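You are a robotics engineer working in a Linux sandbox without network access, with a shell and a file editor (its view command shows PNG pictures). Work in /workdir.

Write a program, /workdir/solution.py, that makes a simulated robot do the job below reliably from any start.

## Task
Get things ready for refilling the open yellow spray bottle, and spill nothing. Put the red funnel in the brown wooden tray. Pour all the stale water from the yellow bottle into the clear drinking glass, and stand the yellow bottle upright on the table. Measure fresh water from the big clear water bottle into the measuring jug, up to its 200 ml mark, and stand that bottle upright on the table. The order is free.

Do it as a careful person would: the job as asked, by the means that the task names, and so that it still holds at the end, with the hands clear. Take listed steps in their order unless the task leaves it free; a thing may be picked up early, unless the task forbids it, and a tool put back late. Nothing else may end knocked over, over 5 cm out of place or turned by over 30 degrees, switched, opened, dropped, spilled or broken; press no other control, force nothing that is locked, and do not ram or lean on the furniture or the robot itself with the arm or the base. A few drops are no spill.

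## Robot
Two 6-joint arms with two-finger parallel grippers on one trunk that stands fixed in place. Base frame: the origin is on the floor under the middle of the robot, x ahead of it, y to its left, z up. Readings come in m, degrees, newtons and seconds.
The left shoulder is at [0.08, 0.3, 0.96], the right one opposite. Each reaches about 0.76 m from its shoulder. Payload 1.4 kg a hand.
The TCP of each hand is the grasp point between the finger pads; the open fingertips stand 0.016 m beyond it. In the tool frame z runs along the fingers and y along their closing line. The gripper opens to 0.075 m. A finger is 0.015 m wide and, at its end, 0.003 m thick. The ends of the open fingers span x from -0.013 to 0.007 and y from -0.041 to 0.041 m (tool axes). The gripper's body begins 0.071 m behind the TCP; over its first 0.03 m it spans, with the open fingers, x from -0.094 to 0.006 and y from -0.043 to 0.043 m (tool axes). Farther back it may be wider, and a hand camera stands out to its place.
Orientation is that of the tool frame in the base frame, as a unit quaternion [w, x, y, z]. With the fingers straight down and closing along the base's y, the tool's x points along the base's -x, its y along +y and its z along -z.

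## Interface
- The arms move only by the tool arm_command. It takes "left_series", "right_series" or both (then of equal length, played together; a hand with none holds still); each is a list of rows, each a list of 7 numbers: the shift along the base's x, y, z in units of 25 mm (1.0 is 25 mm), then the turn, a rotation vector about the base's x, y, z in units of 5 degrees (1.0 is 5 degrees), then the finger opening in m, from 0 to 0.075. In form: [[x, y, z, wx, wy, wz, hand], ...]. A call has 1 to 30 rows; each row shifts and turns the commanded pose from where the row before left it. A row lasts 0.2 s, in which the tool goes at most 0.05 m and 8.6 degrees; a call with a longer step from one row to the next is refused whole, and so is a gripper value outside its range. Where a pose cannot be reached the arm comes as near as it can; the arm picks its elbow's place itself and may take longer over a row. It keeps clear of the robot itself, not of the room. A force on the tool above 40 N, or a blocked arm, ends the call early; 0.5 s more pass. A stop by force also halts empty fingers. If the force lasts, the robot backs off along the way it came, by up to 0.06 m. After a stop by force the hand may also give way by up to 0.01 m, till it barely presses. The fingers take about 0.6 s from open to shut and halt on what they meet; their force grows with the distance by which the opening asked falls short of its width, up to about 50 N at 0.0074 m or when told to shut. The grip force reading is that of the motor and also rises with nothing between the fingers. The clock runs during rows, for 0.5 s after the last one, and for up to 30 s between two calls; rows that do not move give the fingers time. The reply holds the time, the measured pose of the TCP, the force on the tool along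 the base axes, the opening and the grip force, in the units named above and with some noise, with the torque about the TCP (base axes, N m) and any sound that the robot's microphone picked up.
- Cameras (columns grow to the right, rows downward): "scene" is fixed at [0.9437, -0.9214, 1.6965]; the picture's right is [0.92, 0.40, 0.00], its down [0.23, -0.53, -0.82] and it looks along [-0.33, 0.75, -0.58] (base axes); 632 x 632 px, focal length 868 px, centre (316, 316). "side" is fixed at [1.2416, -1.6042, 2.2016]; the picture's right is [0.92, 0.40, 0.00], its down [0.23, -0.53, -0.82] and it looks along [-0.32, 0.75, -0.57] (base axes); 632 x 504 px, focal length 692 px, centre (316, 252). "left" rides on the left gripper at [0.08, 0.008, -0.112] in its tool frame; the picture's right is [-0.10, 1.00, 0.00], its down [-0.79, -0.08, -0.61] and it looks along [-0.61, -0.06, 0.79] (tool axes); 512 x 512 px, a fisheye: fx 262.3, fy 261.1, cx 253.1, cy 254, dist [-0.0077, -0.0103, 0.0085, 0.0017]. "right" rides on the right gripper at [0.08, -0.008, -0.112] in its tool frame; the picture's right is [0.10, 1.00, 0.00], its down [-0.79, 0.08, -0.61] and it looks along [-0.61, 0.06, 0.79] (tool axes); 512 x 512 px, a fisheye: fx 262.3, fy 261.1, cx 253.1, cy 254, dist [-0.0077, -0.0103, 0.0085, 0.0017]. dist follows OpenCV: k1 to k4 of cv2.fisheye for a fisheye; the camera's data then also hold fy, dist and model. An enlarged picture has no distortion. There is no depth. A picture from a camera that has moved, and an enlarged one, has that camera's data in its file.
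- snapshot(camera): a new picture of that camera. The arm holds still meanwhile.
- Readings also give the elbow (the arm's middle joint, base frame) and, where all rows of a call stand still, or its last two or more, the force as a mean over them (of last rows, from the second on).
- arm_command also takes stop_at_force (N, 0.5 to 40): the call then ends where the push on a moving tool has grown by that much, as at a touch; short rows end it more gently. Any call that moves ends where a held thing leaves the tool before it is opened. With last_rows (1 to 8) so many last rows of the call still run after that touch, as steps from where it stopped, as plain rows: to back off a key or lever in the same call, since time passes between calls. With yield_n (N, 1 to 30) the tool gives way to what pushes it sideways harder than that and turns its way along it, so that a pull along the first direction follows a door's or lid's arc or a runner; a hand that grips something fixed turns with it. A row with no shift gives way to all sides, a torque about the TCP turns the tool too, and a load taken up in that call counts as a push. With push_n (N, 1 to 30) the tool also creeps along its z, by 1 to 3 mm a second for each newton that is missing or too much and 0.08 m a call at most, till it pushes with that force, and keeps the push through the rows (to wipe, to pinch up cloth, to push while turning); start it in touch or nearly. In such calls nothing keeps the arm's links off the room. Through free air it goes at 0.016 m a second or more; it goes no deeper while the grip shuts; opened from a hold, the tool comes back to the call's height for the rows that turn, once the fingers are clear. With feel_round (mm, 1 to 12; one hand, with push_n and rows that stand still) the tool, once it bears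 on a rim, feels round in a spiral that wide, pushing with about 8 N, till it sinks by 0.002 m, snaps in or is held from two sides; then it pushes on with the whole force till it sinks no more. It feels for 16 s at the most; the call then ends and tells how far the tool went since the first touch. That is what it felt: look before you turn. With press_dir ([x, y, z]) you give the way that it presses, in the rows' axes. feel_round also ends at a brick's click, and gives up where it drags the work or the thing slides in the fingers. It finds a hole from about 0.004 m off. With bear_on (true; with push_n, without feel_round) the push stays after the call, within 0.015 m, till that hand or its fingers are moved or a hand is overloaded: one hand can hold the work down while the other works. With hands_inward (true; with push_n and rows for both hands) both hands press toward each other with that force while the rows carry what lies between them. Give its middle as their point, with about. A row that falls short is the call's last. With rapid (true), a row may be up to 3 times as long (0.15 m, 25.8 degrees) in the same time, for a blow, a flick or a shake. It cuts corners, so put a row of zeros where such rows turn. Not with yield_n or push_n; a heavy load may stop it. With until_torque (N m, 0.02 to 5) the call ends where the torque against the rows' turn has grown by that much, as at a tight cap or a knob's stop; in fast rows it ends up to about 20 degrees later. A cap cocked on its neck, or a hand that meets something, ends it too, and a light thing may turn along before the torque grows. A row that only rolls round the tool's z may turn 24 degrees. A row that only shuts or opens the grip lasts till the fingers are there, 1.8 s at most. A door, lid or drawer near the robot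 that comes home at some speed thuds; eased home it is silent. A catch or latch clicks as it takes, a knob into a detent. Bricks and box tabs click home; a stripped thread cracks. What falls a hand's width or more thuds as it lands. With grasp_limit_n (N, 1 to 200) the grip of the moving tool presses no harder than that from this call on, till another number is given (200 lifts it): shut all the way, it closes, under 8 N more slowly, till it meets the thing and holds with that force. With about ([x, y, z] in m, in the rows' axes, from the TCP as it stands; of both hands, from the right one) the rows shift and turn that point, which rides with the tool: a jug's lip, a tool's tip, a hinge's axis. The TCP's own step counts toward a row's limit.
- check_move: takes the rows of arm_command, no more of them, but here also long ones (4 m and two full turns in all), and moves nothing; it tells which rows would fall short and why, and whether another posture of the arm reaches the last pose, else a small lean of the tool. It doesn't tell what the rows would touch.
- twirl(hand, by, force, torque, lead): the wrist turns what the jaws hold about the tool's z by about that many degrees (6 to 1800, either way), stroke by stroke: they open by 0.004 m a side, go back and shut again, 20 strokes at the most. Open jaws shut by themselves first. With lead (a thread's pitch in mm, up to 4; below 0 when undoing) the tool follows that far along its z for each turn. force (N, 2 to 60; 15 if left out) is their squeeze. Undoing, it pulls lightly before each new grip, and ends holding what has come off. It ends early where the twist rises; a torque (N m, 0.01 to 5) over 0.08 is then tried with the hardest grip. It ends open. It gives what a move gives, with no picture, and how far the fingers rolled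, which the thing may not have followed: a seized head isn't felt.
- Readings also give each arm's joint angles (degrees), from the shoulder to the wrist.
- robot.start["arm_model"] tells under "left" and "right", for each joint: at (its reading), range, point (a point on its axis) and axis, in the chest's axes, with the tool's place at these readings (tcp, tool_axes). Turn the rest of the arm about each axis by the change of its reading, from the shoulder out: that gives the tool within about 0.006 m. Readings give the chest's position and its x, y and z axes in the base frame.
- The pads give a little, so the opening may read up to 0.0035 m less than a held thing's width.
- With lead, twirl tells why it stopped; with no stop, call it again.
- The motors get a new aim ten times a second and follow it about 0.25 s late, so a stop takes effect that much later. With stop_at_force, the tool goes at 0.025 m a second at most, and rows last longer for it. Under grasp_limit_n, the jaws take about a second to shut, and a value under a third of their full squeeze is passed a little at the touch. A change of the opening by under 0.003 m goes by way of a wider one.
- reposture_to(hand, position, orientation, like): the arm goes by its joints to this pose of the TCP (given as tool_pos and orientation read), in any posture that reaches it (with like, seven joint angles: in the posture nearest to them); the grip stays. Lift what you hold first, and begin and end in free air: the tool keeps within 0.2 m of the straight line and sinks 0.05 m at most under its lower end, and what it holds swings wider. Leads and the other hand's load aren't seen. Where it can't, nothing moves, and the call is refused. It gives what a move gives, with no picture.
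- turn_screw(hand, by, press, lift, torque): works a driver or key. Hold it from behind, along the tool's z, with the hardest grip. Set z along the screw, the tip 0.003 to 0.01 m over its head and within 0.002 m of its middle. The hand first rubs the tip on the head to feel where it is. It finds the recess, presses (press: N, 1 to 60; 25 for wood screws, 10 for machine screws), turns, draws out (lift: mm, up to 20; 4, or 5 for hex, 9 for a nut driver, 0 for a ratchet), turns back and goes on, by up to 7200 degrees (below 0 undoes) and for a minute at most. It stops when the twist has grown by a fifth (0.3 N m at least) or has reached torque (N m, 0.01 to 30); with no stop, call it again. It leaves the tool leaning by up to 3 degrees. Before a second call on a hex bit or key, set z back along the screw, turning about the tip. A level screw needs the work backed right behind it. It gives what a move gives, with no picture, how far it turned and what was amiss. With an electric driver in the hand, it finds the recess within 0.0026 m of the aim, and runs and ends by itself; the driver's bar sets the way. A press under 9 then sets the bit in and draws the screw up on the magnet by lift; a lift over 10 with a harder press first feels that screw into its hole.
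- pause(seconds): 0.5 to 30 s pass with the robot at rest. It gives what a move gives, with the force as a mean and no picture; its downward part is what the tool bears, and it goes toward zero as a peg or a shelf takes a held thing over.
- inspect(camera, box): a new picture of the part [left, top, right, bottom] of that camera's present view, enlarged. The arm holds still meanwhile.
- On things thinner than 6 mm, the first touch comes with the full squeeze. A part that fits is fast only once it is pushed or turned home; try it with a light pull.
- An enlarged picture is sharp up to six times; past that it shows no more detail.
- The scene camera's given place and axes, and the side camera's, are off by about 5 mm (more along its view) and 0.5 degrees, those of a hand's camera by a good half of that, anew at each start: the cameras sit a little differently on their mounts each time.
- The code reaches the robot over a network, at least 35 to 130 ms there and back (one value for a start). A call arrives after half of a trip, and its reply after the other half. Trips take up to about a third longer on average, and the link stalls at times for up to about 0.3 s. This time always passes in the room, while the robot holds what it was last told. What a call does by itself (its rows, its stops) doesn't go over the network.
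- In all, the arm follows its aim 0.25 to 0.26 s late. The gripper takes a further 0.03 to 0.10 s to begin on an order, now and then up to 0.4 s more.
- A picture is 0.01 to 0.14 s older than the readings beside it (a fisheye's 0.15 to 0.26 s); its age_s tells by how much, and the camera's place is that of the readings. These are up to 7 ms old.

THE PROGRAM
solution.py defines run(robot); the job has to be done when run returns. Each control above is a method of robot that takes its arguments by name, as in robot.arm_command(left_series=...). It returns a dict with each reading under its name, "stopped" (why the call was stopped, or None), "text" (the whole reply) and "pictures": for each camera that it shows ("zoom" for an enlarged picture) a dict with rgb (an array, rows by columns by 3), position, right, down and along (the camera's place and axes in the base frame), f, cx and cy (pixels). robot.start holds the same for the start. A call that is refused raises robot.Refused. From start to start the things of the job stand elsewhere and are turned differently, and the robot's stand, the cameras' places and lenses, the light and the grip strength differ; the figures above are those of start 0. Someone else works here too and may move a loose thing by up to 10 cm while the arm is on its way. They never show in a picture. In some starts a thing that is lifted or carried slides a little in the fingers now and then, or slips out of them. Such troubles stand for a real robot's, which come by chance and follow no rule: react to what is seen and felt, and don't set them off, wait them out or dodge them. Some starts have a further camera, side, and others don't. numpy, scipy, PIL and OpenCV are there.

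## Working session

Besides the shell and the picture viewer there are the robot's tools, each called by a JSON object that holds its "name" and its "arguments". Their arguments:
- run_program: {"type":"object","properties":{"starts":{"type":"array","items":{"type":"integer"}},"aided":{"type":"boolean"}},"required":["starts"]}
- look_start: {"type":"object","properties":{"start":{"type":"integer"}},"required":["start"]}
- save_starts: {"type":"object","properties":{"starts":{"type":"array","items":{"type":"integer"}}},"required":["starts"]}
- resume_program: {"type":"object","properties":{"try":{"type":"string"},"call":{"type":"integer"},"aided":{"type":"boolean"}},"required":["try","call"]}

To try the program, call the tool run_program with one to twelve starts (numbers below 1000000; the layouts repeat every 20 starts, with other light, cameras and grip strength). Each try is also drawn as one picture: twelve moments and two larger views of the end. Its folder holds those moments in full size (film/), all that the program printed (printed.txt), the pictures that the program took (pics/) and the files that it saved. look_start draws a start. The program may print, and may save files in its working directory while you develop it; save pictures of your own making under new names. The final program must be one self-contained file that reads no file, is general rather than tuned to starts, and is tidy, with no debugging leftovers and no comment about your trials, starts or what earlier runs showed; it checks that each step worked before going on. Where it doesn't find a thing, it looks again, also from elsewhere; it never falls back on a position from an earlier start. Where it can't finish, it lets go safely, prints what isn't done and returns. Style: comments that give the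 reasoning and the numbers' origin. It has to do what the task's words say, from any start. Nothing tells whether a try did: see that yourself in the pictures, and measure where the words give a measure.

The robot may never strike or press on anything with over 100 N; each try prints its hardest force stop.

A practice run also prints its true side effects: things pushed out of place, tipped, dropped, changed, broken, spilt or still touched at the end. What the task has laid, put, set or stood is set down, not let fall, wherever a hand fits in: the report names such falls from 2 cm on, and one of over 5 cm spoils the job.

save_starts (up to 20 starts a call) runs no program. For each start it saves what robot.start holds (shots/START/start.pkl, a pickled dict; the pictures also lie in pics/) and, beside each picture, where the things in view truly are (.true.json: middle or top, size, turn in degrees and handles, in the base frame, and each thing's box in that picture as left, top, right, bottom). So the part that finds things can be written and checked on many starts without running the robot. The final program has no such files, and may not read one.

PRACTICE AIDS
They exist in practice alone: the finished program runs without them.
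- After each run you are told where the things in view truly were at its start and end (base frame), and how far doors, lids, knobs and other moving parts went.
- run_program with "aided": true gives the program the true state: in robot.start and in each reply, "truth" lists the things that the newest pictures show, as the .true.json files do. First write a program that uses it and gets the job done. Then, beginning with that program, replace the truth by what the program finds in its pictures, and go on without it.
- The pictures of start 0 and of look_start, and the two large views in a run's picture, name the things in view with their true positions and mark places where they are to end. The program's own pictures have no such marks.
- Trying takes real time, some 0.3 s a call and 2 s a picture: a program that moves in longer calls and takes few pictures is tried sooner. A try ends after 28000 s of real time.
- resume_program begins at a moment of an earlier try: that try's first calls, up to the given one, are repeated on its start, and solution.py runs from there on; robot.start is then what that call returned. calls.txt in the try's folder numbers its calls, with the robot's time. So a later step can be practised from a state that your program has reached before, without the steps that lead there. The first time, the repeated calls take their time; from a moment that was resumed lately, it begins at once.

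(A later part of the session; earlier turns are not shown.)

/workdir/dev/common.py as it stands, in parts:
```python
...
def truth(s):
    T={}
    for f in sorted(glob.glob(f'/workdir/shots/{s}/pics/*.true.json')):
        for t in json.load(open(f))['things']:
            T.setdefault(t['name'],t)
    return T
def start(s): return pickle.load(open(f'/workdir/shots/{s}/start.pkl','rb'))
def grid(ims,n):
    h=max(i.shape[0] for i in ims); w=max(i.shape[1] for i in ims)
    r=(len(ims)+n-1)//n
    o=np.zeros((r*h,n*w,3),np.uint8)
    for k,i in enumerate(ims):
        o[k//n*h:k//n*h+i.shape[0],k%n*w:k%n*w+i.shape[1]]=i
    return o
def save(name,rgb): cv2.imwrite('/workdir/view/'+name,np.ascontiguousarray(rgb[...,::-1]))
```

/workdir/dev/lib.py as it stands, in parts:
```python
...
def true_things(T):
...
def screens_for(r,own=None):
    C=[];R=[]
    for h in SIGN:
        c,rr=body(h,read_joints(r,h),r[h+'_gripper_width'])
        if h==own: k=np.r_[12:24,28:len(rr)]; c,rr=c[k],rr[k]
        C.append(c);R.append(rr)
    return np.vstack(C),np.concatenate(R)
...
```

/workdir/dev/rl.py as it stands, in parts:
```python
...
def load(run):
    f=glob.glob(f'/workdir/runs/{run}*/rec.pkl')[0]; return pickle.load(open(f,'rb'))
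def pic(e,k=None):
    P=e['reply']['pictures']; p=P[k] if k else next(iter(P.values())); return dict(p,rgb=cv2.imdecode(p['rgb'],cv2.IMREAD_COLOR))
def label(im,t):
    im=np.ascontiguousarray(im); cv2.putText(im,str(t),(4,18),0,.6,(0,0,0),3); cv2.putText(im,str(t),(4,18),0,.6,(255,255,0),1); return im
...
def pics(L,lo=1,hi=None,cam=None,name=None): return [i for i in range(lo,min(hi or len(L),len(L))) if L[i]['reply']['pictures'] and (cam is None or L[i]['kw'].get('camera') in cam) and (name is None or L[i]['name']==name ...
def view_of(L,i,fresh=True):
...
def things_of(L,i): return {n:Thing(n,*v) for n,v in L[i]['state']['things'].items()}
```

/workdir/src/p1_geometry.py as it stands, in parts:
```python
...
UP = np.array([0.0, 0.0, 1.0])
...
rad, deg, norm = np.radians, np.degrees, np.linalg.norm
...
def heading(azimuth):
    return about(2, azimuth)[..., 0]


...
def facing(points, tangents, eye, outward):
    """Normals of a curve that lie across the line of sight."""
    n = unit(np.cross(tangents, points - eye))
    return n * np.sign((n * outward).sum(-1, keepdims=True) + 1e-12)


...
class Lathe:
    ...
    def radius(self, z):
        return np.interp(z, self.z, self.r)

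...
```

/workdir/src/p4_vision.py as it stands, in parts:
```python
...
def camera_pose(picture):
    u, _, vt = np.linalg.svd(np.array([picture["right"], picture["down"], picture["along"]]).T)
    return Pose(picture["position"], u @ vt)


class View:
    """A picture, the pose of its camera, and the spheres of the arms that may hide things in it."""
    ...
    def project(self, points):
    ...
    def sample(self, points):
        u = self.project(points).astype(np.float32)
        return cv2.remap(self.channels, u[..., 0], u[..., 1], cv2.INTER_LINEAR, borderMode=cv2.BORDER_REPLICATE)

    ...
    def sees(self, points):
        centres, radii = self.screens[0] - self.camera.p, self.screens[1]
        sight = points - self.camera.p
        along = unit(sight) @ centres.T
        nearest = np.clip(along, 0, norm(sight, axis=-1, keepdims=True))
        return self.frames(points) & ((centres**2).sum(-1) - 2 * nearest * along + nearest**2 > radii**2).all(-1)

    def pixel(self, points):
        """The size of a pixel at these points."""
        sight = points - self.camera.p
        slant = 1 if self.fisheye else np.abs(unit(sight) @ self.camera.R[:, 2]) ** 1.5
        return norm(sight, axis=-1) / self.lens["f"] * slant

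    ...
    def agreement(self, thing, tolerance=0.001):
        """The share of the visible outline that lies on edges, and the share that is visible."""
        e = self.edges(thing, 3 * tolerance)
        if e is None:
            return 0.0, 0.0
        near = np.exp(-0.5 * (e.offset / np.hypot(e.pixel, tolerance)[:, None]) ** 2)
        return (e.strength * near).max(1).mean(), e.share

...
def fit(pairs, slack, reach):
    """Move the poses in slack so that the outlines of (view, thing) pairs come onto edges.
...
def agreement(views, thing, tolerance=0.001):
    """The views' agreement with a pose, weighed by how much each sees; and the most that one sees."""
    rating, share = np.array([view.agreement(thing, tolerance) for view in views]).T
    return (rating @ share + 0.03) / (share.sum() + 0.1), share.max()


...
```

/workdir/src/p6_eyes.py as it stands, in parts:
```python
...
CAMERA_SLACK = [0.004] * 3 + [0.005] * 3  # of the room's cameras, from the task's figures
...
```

View /workdir/view/a.png

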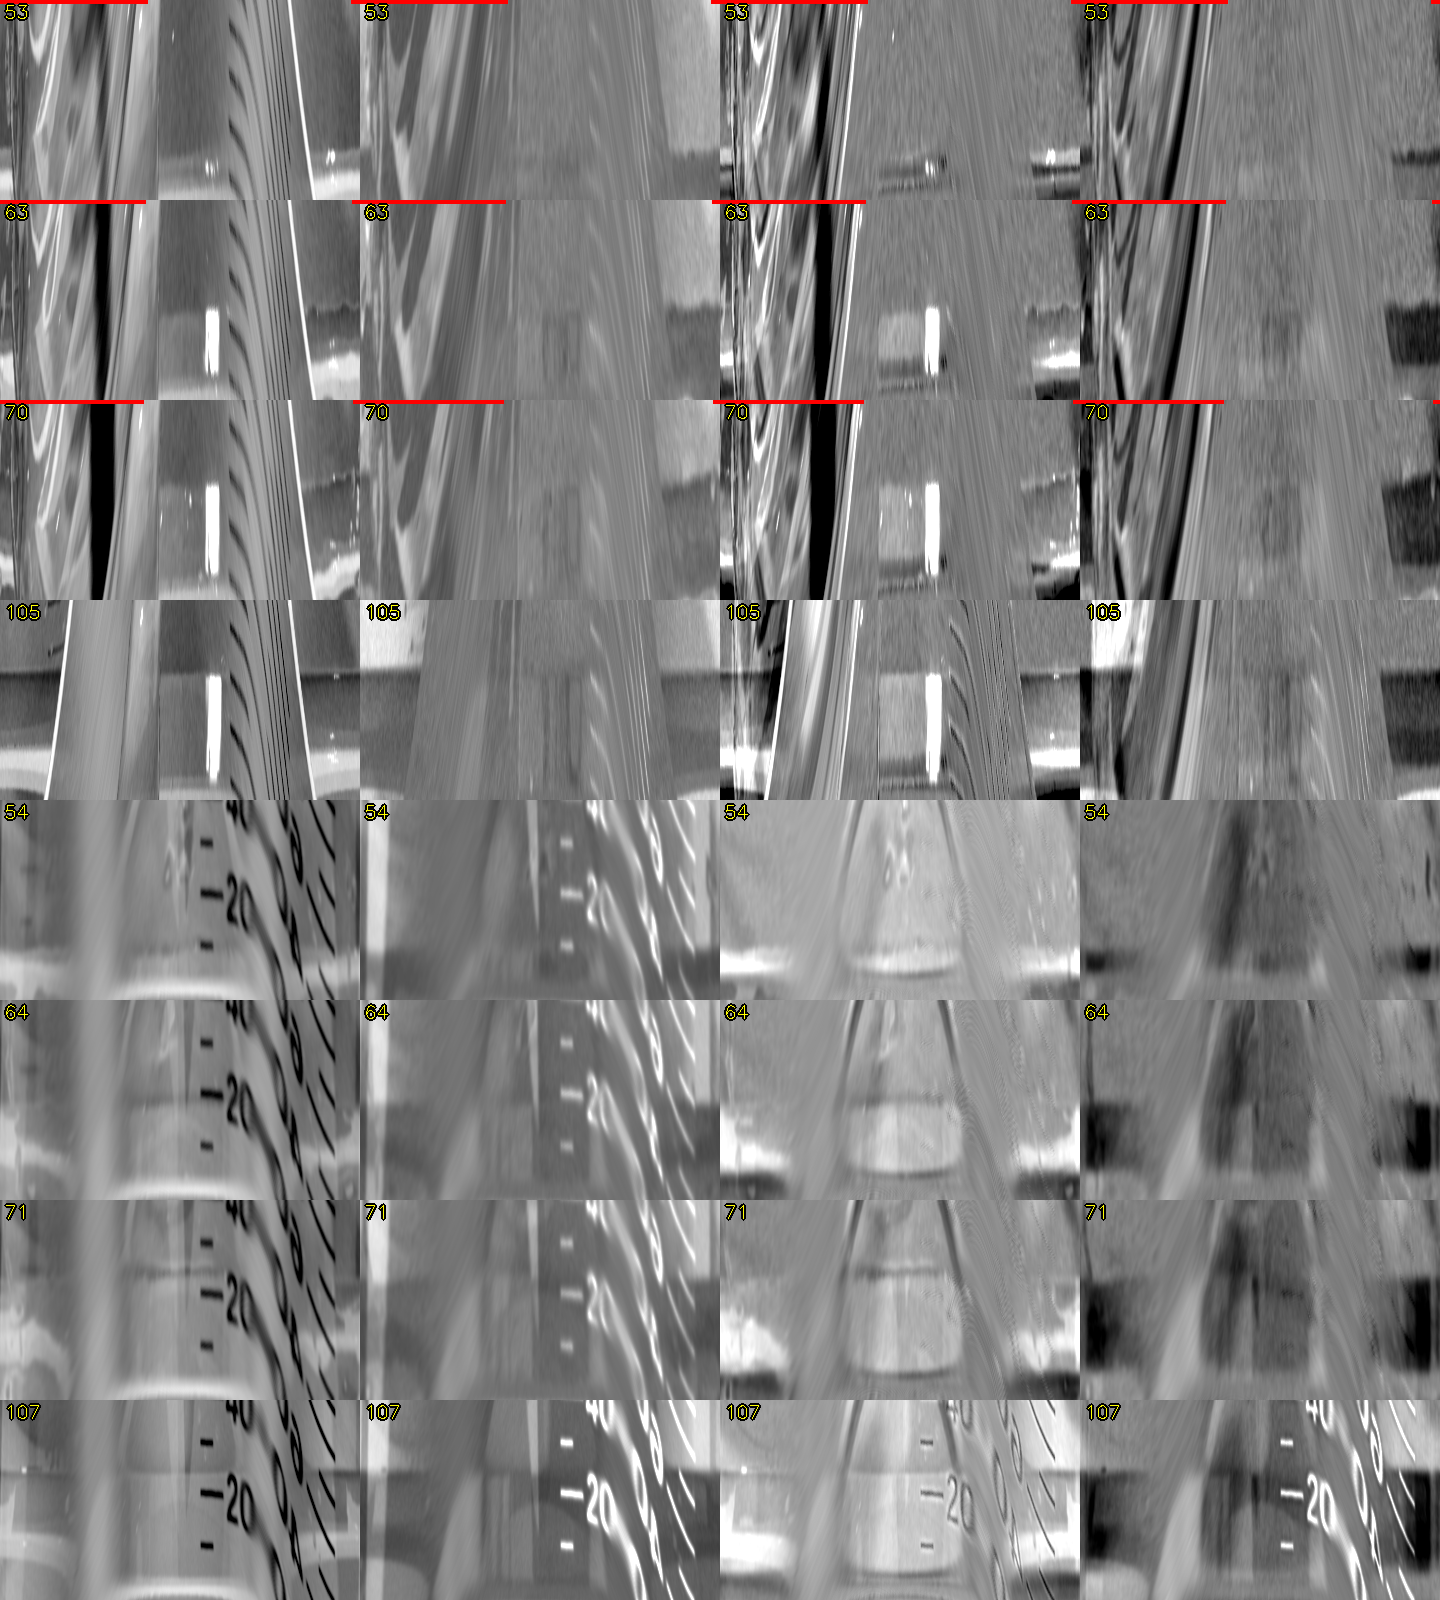

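```bash
cd /workdir/dev; cat > ../src/p65_gauge.py <<'EOF'


# ---------------------------------------------------------------------------
# Reading the jug: the waterline is a circle on its inner wall, at the same height all round.
# ---------------------------------------------------------------------------

JUG_FLOOR, MARK = 0.0023, 0.0294  # heights of its floor and of its 200 ml mark
LEVELS = np.arange(0.012, 0.05, 0.0002)  # lower down, the ring of its foot gets in the way


def jug_bore(level):
    return 0.0473 + 0.071 * level


def millilitres(level):
    return 1e6 * np.pi * jug_bore((level + JUG_FLOOR) / 2) ** 2 * (level - JUG_FLOOR)


def waterline(view, jug, levels):
    """Points round the inner wall at these levels, and their normals as seen by the view."""
    eye = view.camera.p - jug.p
    round_jug = np.arctan2(eye[1], eye[0]) + rad(np.r_[-64:65:2, 116:245:2])  # the near side, then the far side
    spokes = heading(round_jug)
    points = jug.p + spokes * jug_bore(levels)[:, None, None] + UP * levels[:, None, None]
    return points, facing(points, np.cross(UP, spokes), view.camera.p, UP)


def steps(view, jug):
    """How much the picture changes across each level the way that it does across a waterline.

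    Above the line it is yellower; it is darker on the near wall and brighter on the far one.
    """
    points, normals = waterline(view, jug, LEVELS)
    across = normals * max(0.0007, 1.5 * view.pixel(jug.p))
    change = view.sample(points + across) - view.sample(points - across)
    far = np.repeat([-1, 1], points.shape[1] // 2)
    return far * change[..., 0] + change[..., 1] - 0.5 * np.abs(change[..., 2])
EOF
cat > lv2.py <<'EOF'
from rl import *
import time
L=load('009'); jug=things_of(L,1)['jug']
ims=[]
for cam in ('scene','left','side','right'):
    I=pics(L,1,cam=[cam],name='inspect'); ref=None; rows=[]
    for i in I:
        v=view_of(L,i); t=time.time(); fit([(v,jug)],{v.camera:[.003]*3+[.01]*3},.004); G=steps(v,jug)
        if ref is None: ref=G if len(I)>1 else 0*G
        seen=v.sees(waterline(v,jug,np.array([MARK]))[0][0])
        g=np.tanh(np.minimum(G,G-ref)/.05)*seen; n=len(seen)//2
        p=g.sum(1)/seen.sum()**.5; near=g[:,:n].sum(1); far=g[:,n:].sum(1); k=p.argmax(); second=p[np.abs(LEVELS-LEVELS[k])>.003].max()
        if i>30: print(cam,i,L[i]['tag'],L[i]['reply']['time'],'seen',seen.sum(),'z %.1f ml %.0f peak %.1f 2nd %.1f'%(LEVELS[k]*1e3,millilitres(LEVELS[k]),p[k],second),'near %.1f far %.1f'%(LEVELS[near.argmax()]*1e3,LEVELS[far.argmax()]*1e3),'%.2f'%(time.time()-t))
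        rows.append(np.tile(p[::-1,None],(1,12)))
    ims.append(cv2.resize(np.clip(128+np.hstack(rows)*18,0,255).astype(np.uint8),None,fx=1,fy=2))
save('a.png',np.repeat(np.hstack(ims)[...,None],3,2))
EOF
python lv2.py
```

```text
Traceback (most recent call last):
  File "/workdir/dev/lv2.py", line 8, in <module>
    v=view_of(L,i); t=time.time(); fit([(v,jug)],{v.camera:[.003]*3+[.01]*3},.004); G=steps(v,jug)
                                                                                      ^^^^^
NameError: name 'steps' is not defined
```

```bash
cd /workdir/src; git init -q /workdir 2>/dev/null; mv p7_job.py p8_job.py; mv p65_gauge.py p7_gauge.py; cd ../dev; python lv2.py
```

```text
Traceback (most recent call last):
  File "/workdir/dev/lv2.py", line 13, in <module>
    if i>30: print(cam,i,L[i]['tag'],L[i]['reply']['time'],'seen',seen.sum(),'z %.1f ml %.0f peak %.1f 2nd %.1f'%(LEVELS[k]*1e3,millilitres(LEVELS[k]),p[k],second),'near %.1f far %.1f'%(LEVELS[near.argmax()]*1e3,LEVELS[far.argmax()]*1e3),'%.2f'%(time.time()-t))
                                     ~~~~~~~~~~~~~^^^^^^^^
KeyError: 'time'
```

```bash
cd /workdir/dev; python -c "
from rl import *
L=load('009')
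for i in (1,4,6,3): print(L[i]['name'],[k for k in L[i]['reply']][:6],L[i]['reply']['text'][:300], {k:v for k,v in next(iter(L[i]['reply']['pictures'].values()),{}).items() if k not in ('rgb','right','down','along')})
"; cat >> rl.py <<'EOF'
def times(run,L):
    T=[float(l.split()[1]) for l in open(glob.glob(f'/workdir/runs/{run}*/calls.txt')[0])]; return [0]+T[-(len(L)-1):]
EOF
sed -i "s/L\[i\]\['reply'\]\['time'\]/T[i]/; s/^L=load('009');/L=load('009'); T=times('009',L);/" lv2.py; python lv2.py
```

```text
snapshot ['stopped', 'text', 'taken', 'pictures'] taken {'position': array([ 0.673, -0.524,  1.706]), 'f': 676.9, 'cx': 316.0, 'cy': 316.0, 'age_s': 0.055}
inspect ['stopped', 'text', '3.57 times; it has an f, cx and cy of its own', 'pictures'] 3.57 times; it has an f, cx and cy of its own {'position': array([ 0.673, -0.524,  1.706]), 'f': 2417.0, 'cx': 75.0, 'cy': 17.9, 'age_s': 0.073}
pause ['stopped', 'text', 'time', 'left_tool_pos', 'left_orientation', 'left_ft_force'] time: 293.2
left_tool_pos: [0.2738, 0.3615, 1.1649]
left_orientation: [0.393, 0.26, 0.867, 0.162]
left_ft_force: [-0.4, 0.7, -0.2]
left_mean force: [0.26, 0.31, 0.02]
left_wrist_torque: [-0.06, -0.05, -0.04]
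left_gripper_width: 0.0745
left_gripper_force: 0.1
left_joint angles: [-12.0, -34.9, 0.0, 96 {}
arm_command ['stopped', 'text', 'time', 'left_tool_pos', 'left_orientation', 'left_ft_force'] time: 290.4
left_tool_pos: [0.2738, 0.3615, 1.1649]
left_orientation: [0.393, 0.26, 0.867, 0.162]
left_ft_force: [-0.5, 1.0, -0.6]
left_wrist_torque: [0.0, -0.04, 0.01]
left_gripper_width: 0.0745
left_gripper_force: 0.1
left_joint angles: [-12.0, -34.9, 0.0, 96.8, 68.0, 85.1, -43.1]
left_elbow: [-0. {}
scene 32 big 89 307.1 seen 77 z 35.8 ml 249 peak -0.7 2nd -0.9 near 36.8 far 33.0 0.01
scene 35 big 89 309.9 seen 77 z 26.0 ml 174 peak -0.5 2nd -0.6 near 36.4 far 26.0 0.01
scene 39 big 90 311.3 seen 77 z 24.8 ml 165 peak -0.6 2nd -0.7 near 12.0 far 18.8 0.01
scene 42 big 90 314.1 seen 77 z 49.6 ml 359 peak -1.0 2nd -1.0 near 48.6 far 20.0 0.01
scene 46 big 91 315.5 seen 78 z 50.0 ml 362 peak -0.2 2nd -0.8 near 50.0 far 19.4 0.01
scene 49 big 91 318.4 seen 78 z 37.4 ml 262 peak -0.9 2nd -1.1 near 13.2 far 45.6 0.01
scene 53 big 92 319.8 seen 76 z 49.6 ml 359 peak -0.9 2nd -1.0 near 12.2 far 45.2 0.01
scene 56 big 92 322.6 seen 76 z 14.2 ml 86 peak 2.3 2nd -0.6 near 13.6 far 14.6 0.01
scene 60 big 93 324.0 seen 77 z 15.4 ml 95 peak 3.2 2nd 0.2 near 15.4 far 14.8 0.01
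scene 63 big 93 326.8 seen 77 z 22.6 ml 148 peak 4.6 2nd -0.4 near 23.2 far 22.6 0.01
scene 67 big 94 328.2 seen 78 z 24.2 ml 160 peak 5.2 2nd 0.5 near 24.4 far 24.2 0.01
scene 70 big 94 331.1 seen 78 z 28.8 ml 195 peak 4.0 2nd -0.5 near 27.6 far 28.8 0.01
scene 105 end 370.7 seen 130 z 31.4 ml 215 peak 6.6 2nd -0.6 near 32.8 far 31.4 0.01
left 33 big 89 307.3 seen 130 z 19.6 ml 126 peak -0.6 2nd -0.8 near 36.8 far 19.8 0.01
left 36 big 89 310.1 seen 130 z 19.6 ml 126 peak -0.4 2nd -1.1 near 19.4 far 14.4 0.01
left 40 big 90 311.5 seen 130 z 19.6 ml 126 peak -0.4 2nd -1.2 near 19.6 far 20.2 0.01
left 43 big 90 314.3 seen 130 z 19.6 ml 126 peak 0.3 2nd -0.5 near 19.6 far 14.8 0.01
left 47 big 91 315.7 seen 130 z 13.4 ml 80 peak 0.0 2nd -0.9 near 13.4 far 19.6 0.01
left 50 big 91 318.6 seen 130 z 19.6 ml 126 peak -0.8 2nd -1.0 near 38.2 far 19.6 0.01
left 54 big 92 319.9 seen 130 z 19.4 ml 124 peak -0.6 2nd -1.3 near 12.0 far 19.6 0.01
left 57 big 92 322.8 seen 130 z 14.6 ml 89 peak 1.5 2nd -1.1 near 13.4 far 19.6 0.01
left 61 big 93 324.1 seen 130 z 43.2 ml 307 peak -1.1 2nd -1.3 near 13.4 far 18.2 0.01
left 64 big 93 327.0 seen 130 z 23.2 ml 153 peak 3.6 2nd -1.2 near 23.0 far 23.6 0.01
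left 68 big 94 328.4 seen 130 z 24.2 ml 160 peak 1.9 2nd -1.0 near 24.2 far 26.4 0.01
left 71 big 94 331.2 seen 130 z 30.0 ml 204 peak 1.7 2nd 0.4 near 30.2 far 12.0 0.01
left 107 end 371.0 seen 130 z 32.0 ml 220 peak 6.9 2nd -1.2 near 31.8 far 32.0 0.01
side 106 end 370.9 seen 130 z 32.2 ml 221 peak 7.4 2nd 1.2 near 32.6 far 31.6 0.01
right 108 end 371.1 seen 130 z 31.2 ml 213 peak 4.4 2nd 0.6 near 31.4 far 31.2 0.01
```

```bash
cd /workdir/dev; cat > fl1.py <<'EOF'
from rl import *
# unwrap the far wall of both bottles in all saved starts
cols=[]
for name,H in (('big bottle',.2),('yellow bottle',.1)):
    ims=[]
    for s in range(20):
        r=start(s); t=true_things(truth(s))[name]; best=None
        for c in ('scene','side'):
            if c in r['pictures']:
                v=View(r['pictures'][c],camera_pose(r['pictures'][c]),screens_for(r)); fit([(v,t)],{v.camera:CAMERA_SLACK},.012)
                a=np.prod(v.agreement(t))/v.pixel(t.p)
                if best is None or a>best[0]: best=a,v
        v=best[1]; Z=np.linspace(H,0,300); az=np.arctan2(*(v.camera.p-t.p)[1::-1])
        P=t.p+heading(az+rad(np.linspace(120,240,78)))[None]*(t.shape.radius(Z)-.001)[:,None,None]+UP*Z[:,None,None]
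        u=v.project(P).astype(np.float32); im=cv2.remap(v.lens['rgb'],u[...,0],u[...,1],cv2.INTER_CUBIC).astype(float)
        im=np.clip((im-im.mean())*2.2+128,0,255).astype(np.uint8); im[::30,:6]=(255,0,0); ims.append(label(im,s))
    cols.append(np.hstack(ims))
L=load('005'); I=pics(L,120,140,name='inspect'); L9=load('007'); I9=pics(L9,118,name='inspect')
G=[cv2.resize(pic(L9[i])['rgb'],(390,390)) for i in I9 if 1][1::4]
save('a.png',grid(cols+[np.hstack(G)],1)[:600]); save('a.png',np.vstack(cols+[np.hstack(G)[:,:1560]]))
EOF
python fl1.py
```

```text
(no output)
```

View /workdir/view/a.png

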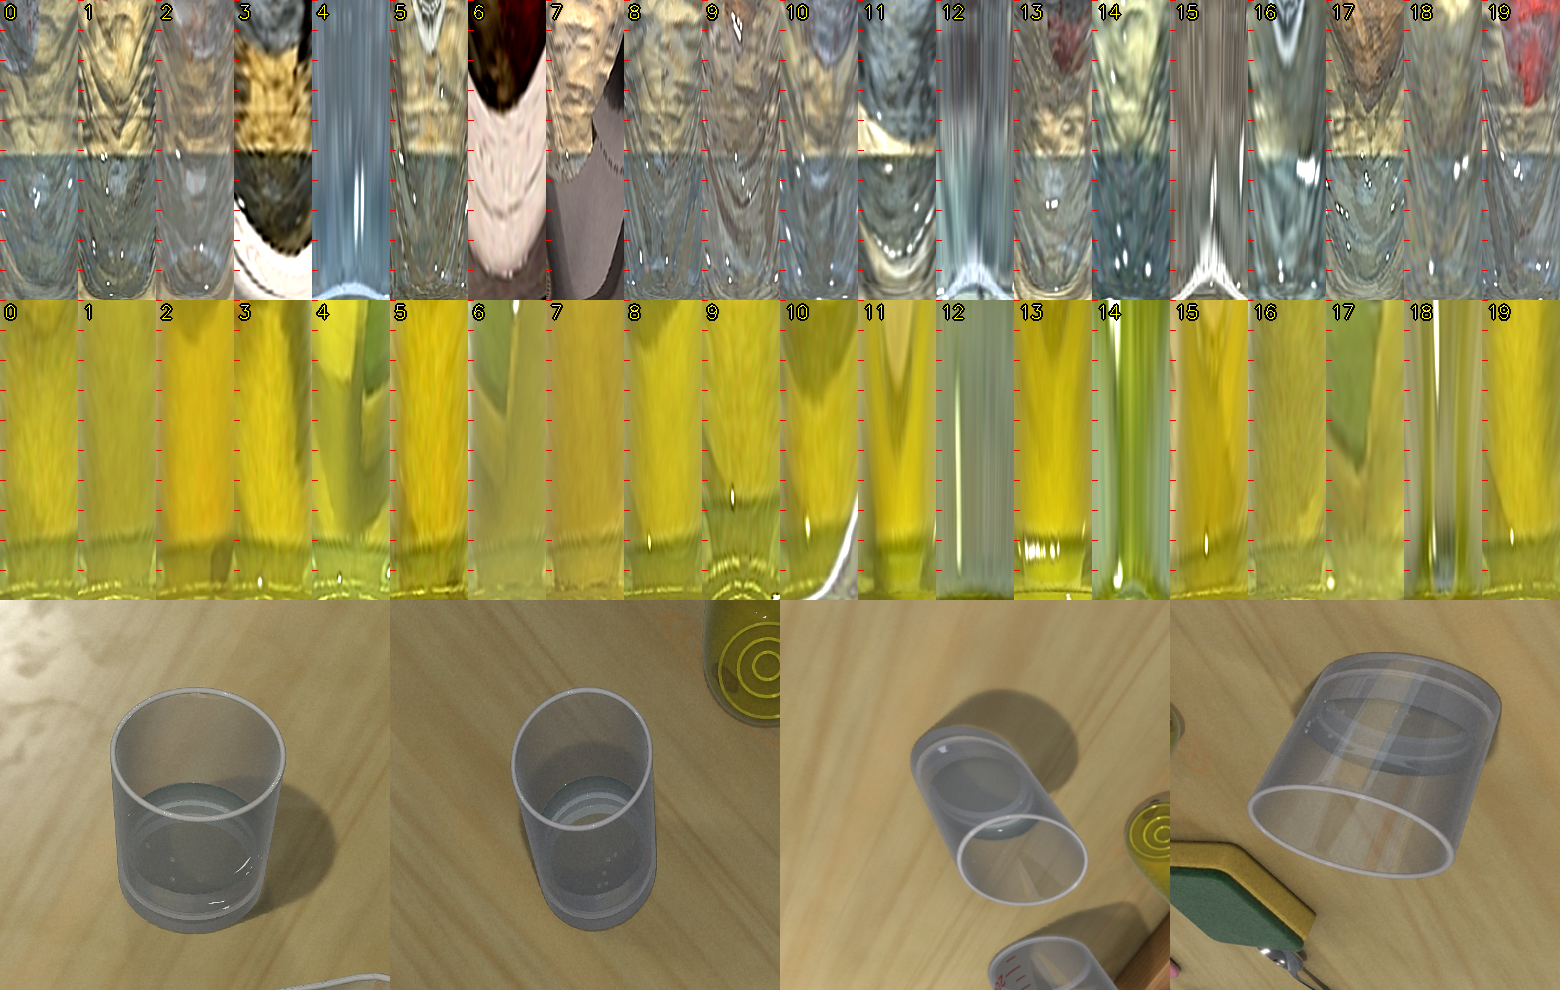

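```bash
cd /workdir/dev; df -h /workdir | tail -1; du -sh ../runs/009_start5 ../runs/009_start5/rec.pkl; ls ../runs/009_start5/pics | head -5; cat > lv3.py <<'EOF'
from rl import *
L=load('009'); T=times('009',L); jug=things_of(L,1)['jug']
LV=np.arange(.009,.05,.0002)
def st(v,d):
    P,N=waterline(v,jug,LV); a=N*max(d,1.5*v.pixel(jug.p)); c=v.sample(P+a)-v.sample(P-a); return c
V={}
for cam in ('scene','left','side','right'):
    for i in pics(L,1,cam=[cam],name='inspect'):
        v=view_of(L,i); fit([(v,jug)],{v.camera:[.003]*3+[.01]*3},.004); V[i]=v
for d,mode in ((.0007,'none'),(.0007,'pos'),(.0011,'none'),(.0011,'pos'),(.0011,'diff')):
  print(d,mode)
  for cam in ('scene','left','side','right'):
    I=[i for i in V if V[i].name==cam]; ref=None; o=[]
    for i in I:
        v=V[i]; c=st(v,d); far=np.repeat([-1,1],c.shape[1]//2)
        G=np.tanh((far*c[...,0]+c[...,1])/.05)*(np.abs(c[...,2])<.1)
        seen=v.sees(waterline(v,jug,np.array([MARK]))[0][0])
        p=(G*seen).sum(1)/seen.sum()**.5
        if ref is None: ref=p if len(I)>1 else 0*p
        p=p-{'none':0,'pos':np.maximum(ref,0),'diff':ref}[mode]; k=p.argmax(); w=np.maximum(p-.6*p[k],0)*(np.abs(LV-LV[k])<.003); z=w@LV/w.sum() if w.sum() else 0
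        if i>38: o.append('%3.0f(%.1f/%.1f)'%(millilitres(z),p[k],p[np.abs(LV-LV[k])>.004].max()))
    print('  ',cam[:2],' '.join(o))
EOF
python lv3.py
```

```text
/dev/vda        252G  2.0G   80G   3% /
61M	../runs/009_start5
313_scene.json
313_scene.png
314_left.json
314_left.png
316_zoom.json
0.0007 none
   sc  67(4.7/1.4)  66(3.7/1.6)  68(3.9/2.0)  58(2.8/2.4)  56(5.0/1.6)  84(4.7/1.5)  96(4.9/2.2) 150(6.4/1.2) 164(7.0/1.4) 194(5.4/1.4) 214(7.0/1.7)
   le  54(3.4/1.4)  73(2.4/2.1)  79(2.9/1.5) 348(1.6/1.1) 151(1.4/1.3)  90(4.8/1.5)  94(1.8/1.4) 152(5.7/4.3) 166(3.5/2.7) 202(4.2/3.5) 218(8.8/2.4)
   si 219(7.1/1.9)
   ri 215(7.1/1.6)
0.0007 pos
   sc 175(0.9/0.8) 238(0.7/0.5) 360(0.7/0.6)  50(2.0/0.6)  53(3.2/0.6)  91(2.9/0.9)  98(3.6/1.5) 147(5.3/1.0) 166(6.2/0.5) 195(5.1/0.5) 215(6.7/1.6)
   le 301(0.6/0.4) 130(1.2/0.9) 101(1.3/0.6) 246(0.7/0.7) 120(0.6/0.6)  90(3.5/0.7) 103(0.9/0.8) 154(4.9/1.3) 168(3.3/1.4) 203(4.2/1.9) 218(8.8/-0.2)
   si 219(7.1/1.9)
   ri 215(7.1/1.6)
0.0011 none
   sc  75(4.9/1.5)  77(4.1/1.7)  76(4.1/2.1)  78(2.7/2.0)  59(4.1/1.9)  83(5.4/1.7)  94(5.6/2.3) 150(6.2/2.6) 168(6.8/3.3) 195(5.4/1.7) 206(6.9/4.8)
   le  55(3.7/1.6)  74(2.6/2.2)  79(3.4/1.8) 344(1.7/1.4) 142(1.4/1.3)  91(4.8/1.8)  94(2.1/1.7) 153(5.5/4.6) 168(3.9/2.8) 202(4.3/4.0) 219(8.8/2.8)
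   si 226(6.7/3.6)
   ri 217(6.4/1.5)
0.0011 pos
   sc 256(0.7/0.6) 247(0.9/0.8) 358(0.7/0.6) 248(0.9/0.5)  55(2.4/0.9)  94(2.6/0.9) 101(3.2/1.5) 148(6.1/1.9) 168(6.1/3.0) 196(4.4/2.0) 206(5.9/4.6)
   le 300(0.7/0.5) 129(1.3/1.0) 103(1.4/0.8) 276(0.9/0.8) 121(0.8/0.6)  91(3.4/0.8) 103(1.1/1.0) 155(5.0/1.7) 169(3.8/1.5) 202(4.2/2.2) 219(8.7/-0.4)
   si 226(6.7/3.6)
   ri 217(6.4/1.5)
0.0011 diff
   sc 130(0.7/0.7) 133(1.2/0.9) 358(0.7/0.7) 248(0.9/0.5)  55(2.4/0.9)  94(2.6/0.9) 101(3.2/1.5) 147(6.1/1.9) 168(6.1/3.0) 196(4.4/2.0) 206(5.9/4.6)
   le 300(0.7/0.6) 129(1.3/1.1) 104(1.5/0.8) 278(1.0/0.8) 121(0.8/0.6)  91(3.4/0.8) 104(1.2/1.0) 155(5.1/1.7) 169(3.8/1.5) 203(5.2/2.2) 218(8.9/-0.4)
   si 226(6.7/3.6)
   ri 217(6.4/1.5)
```

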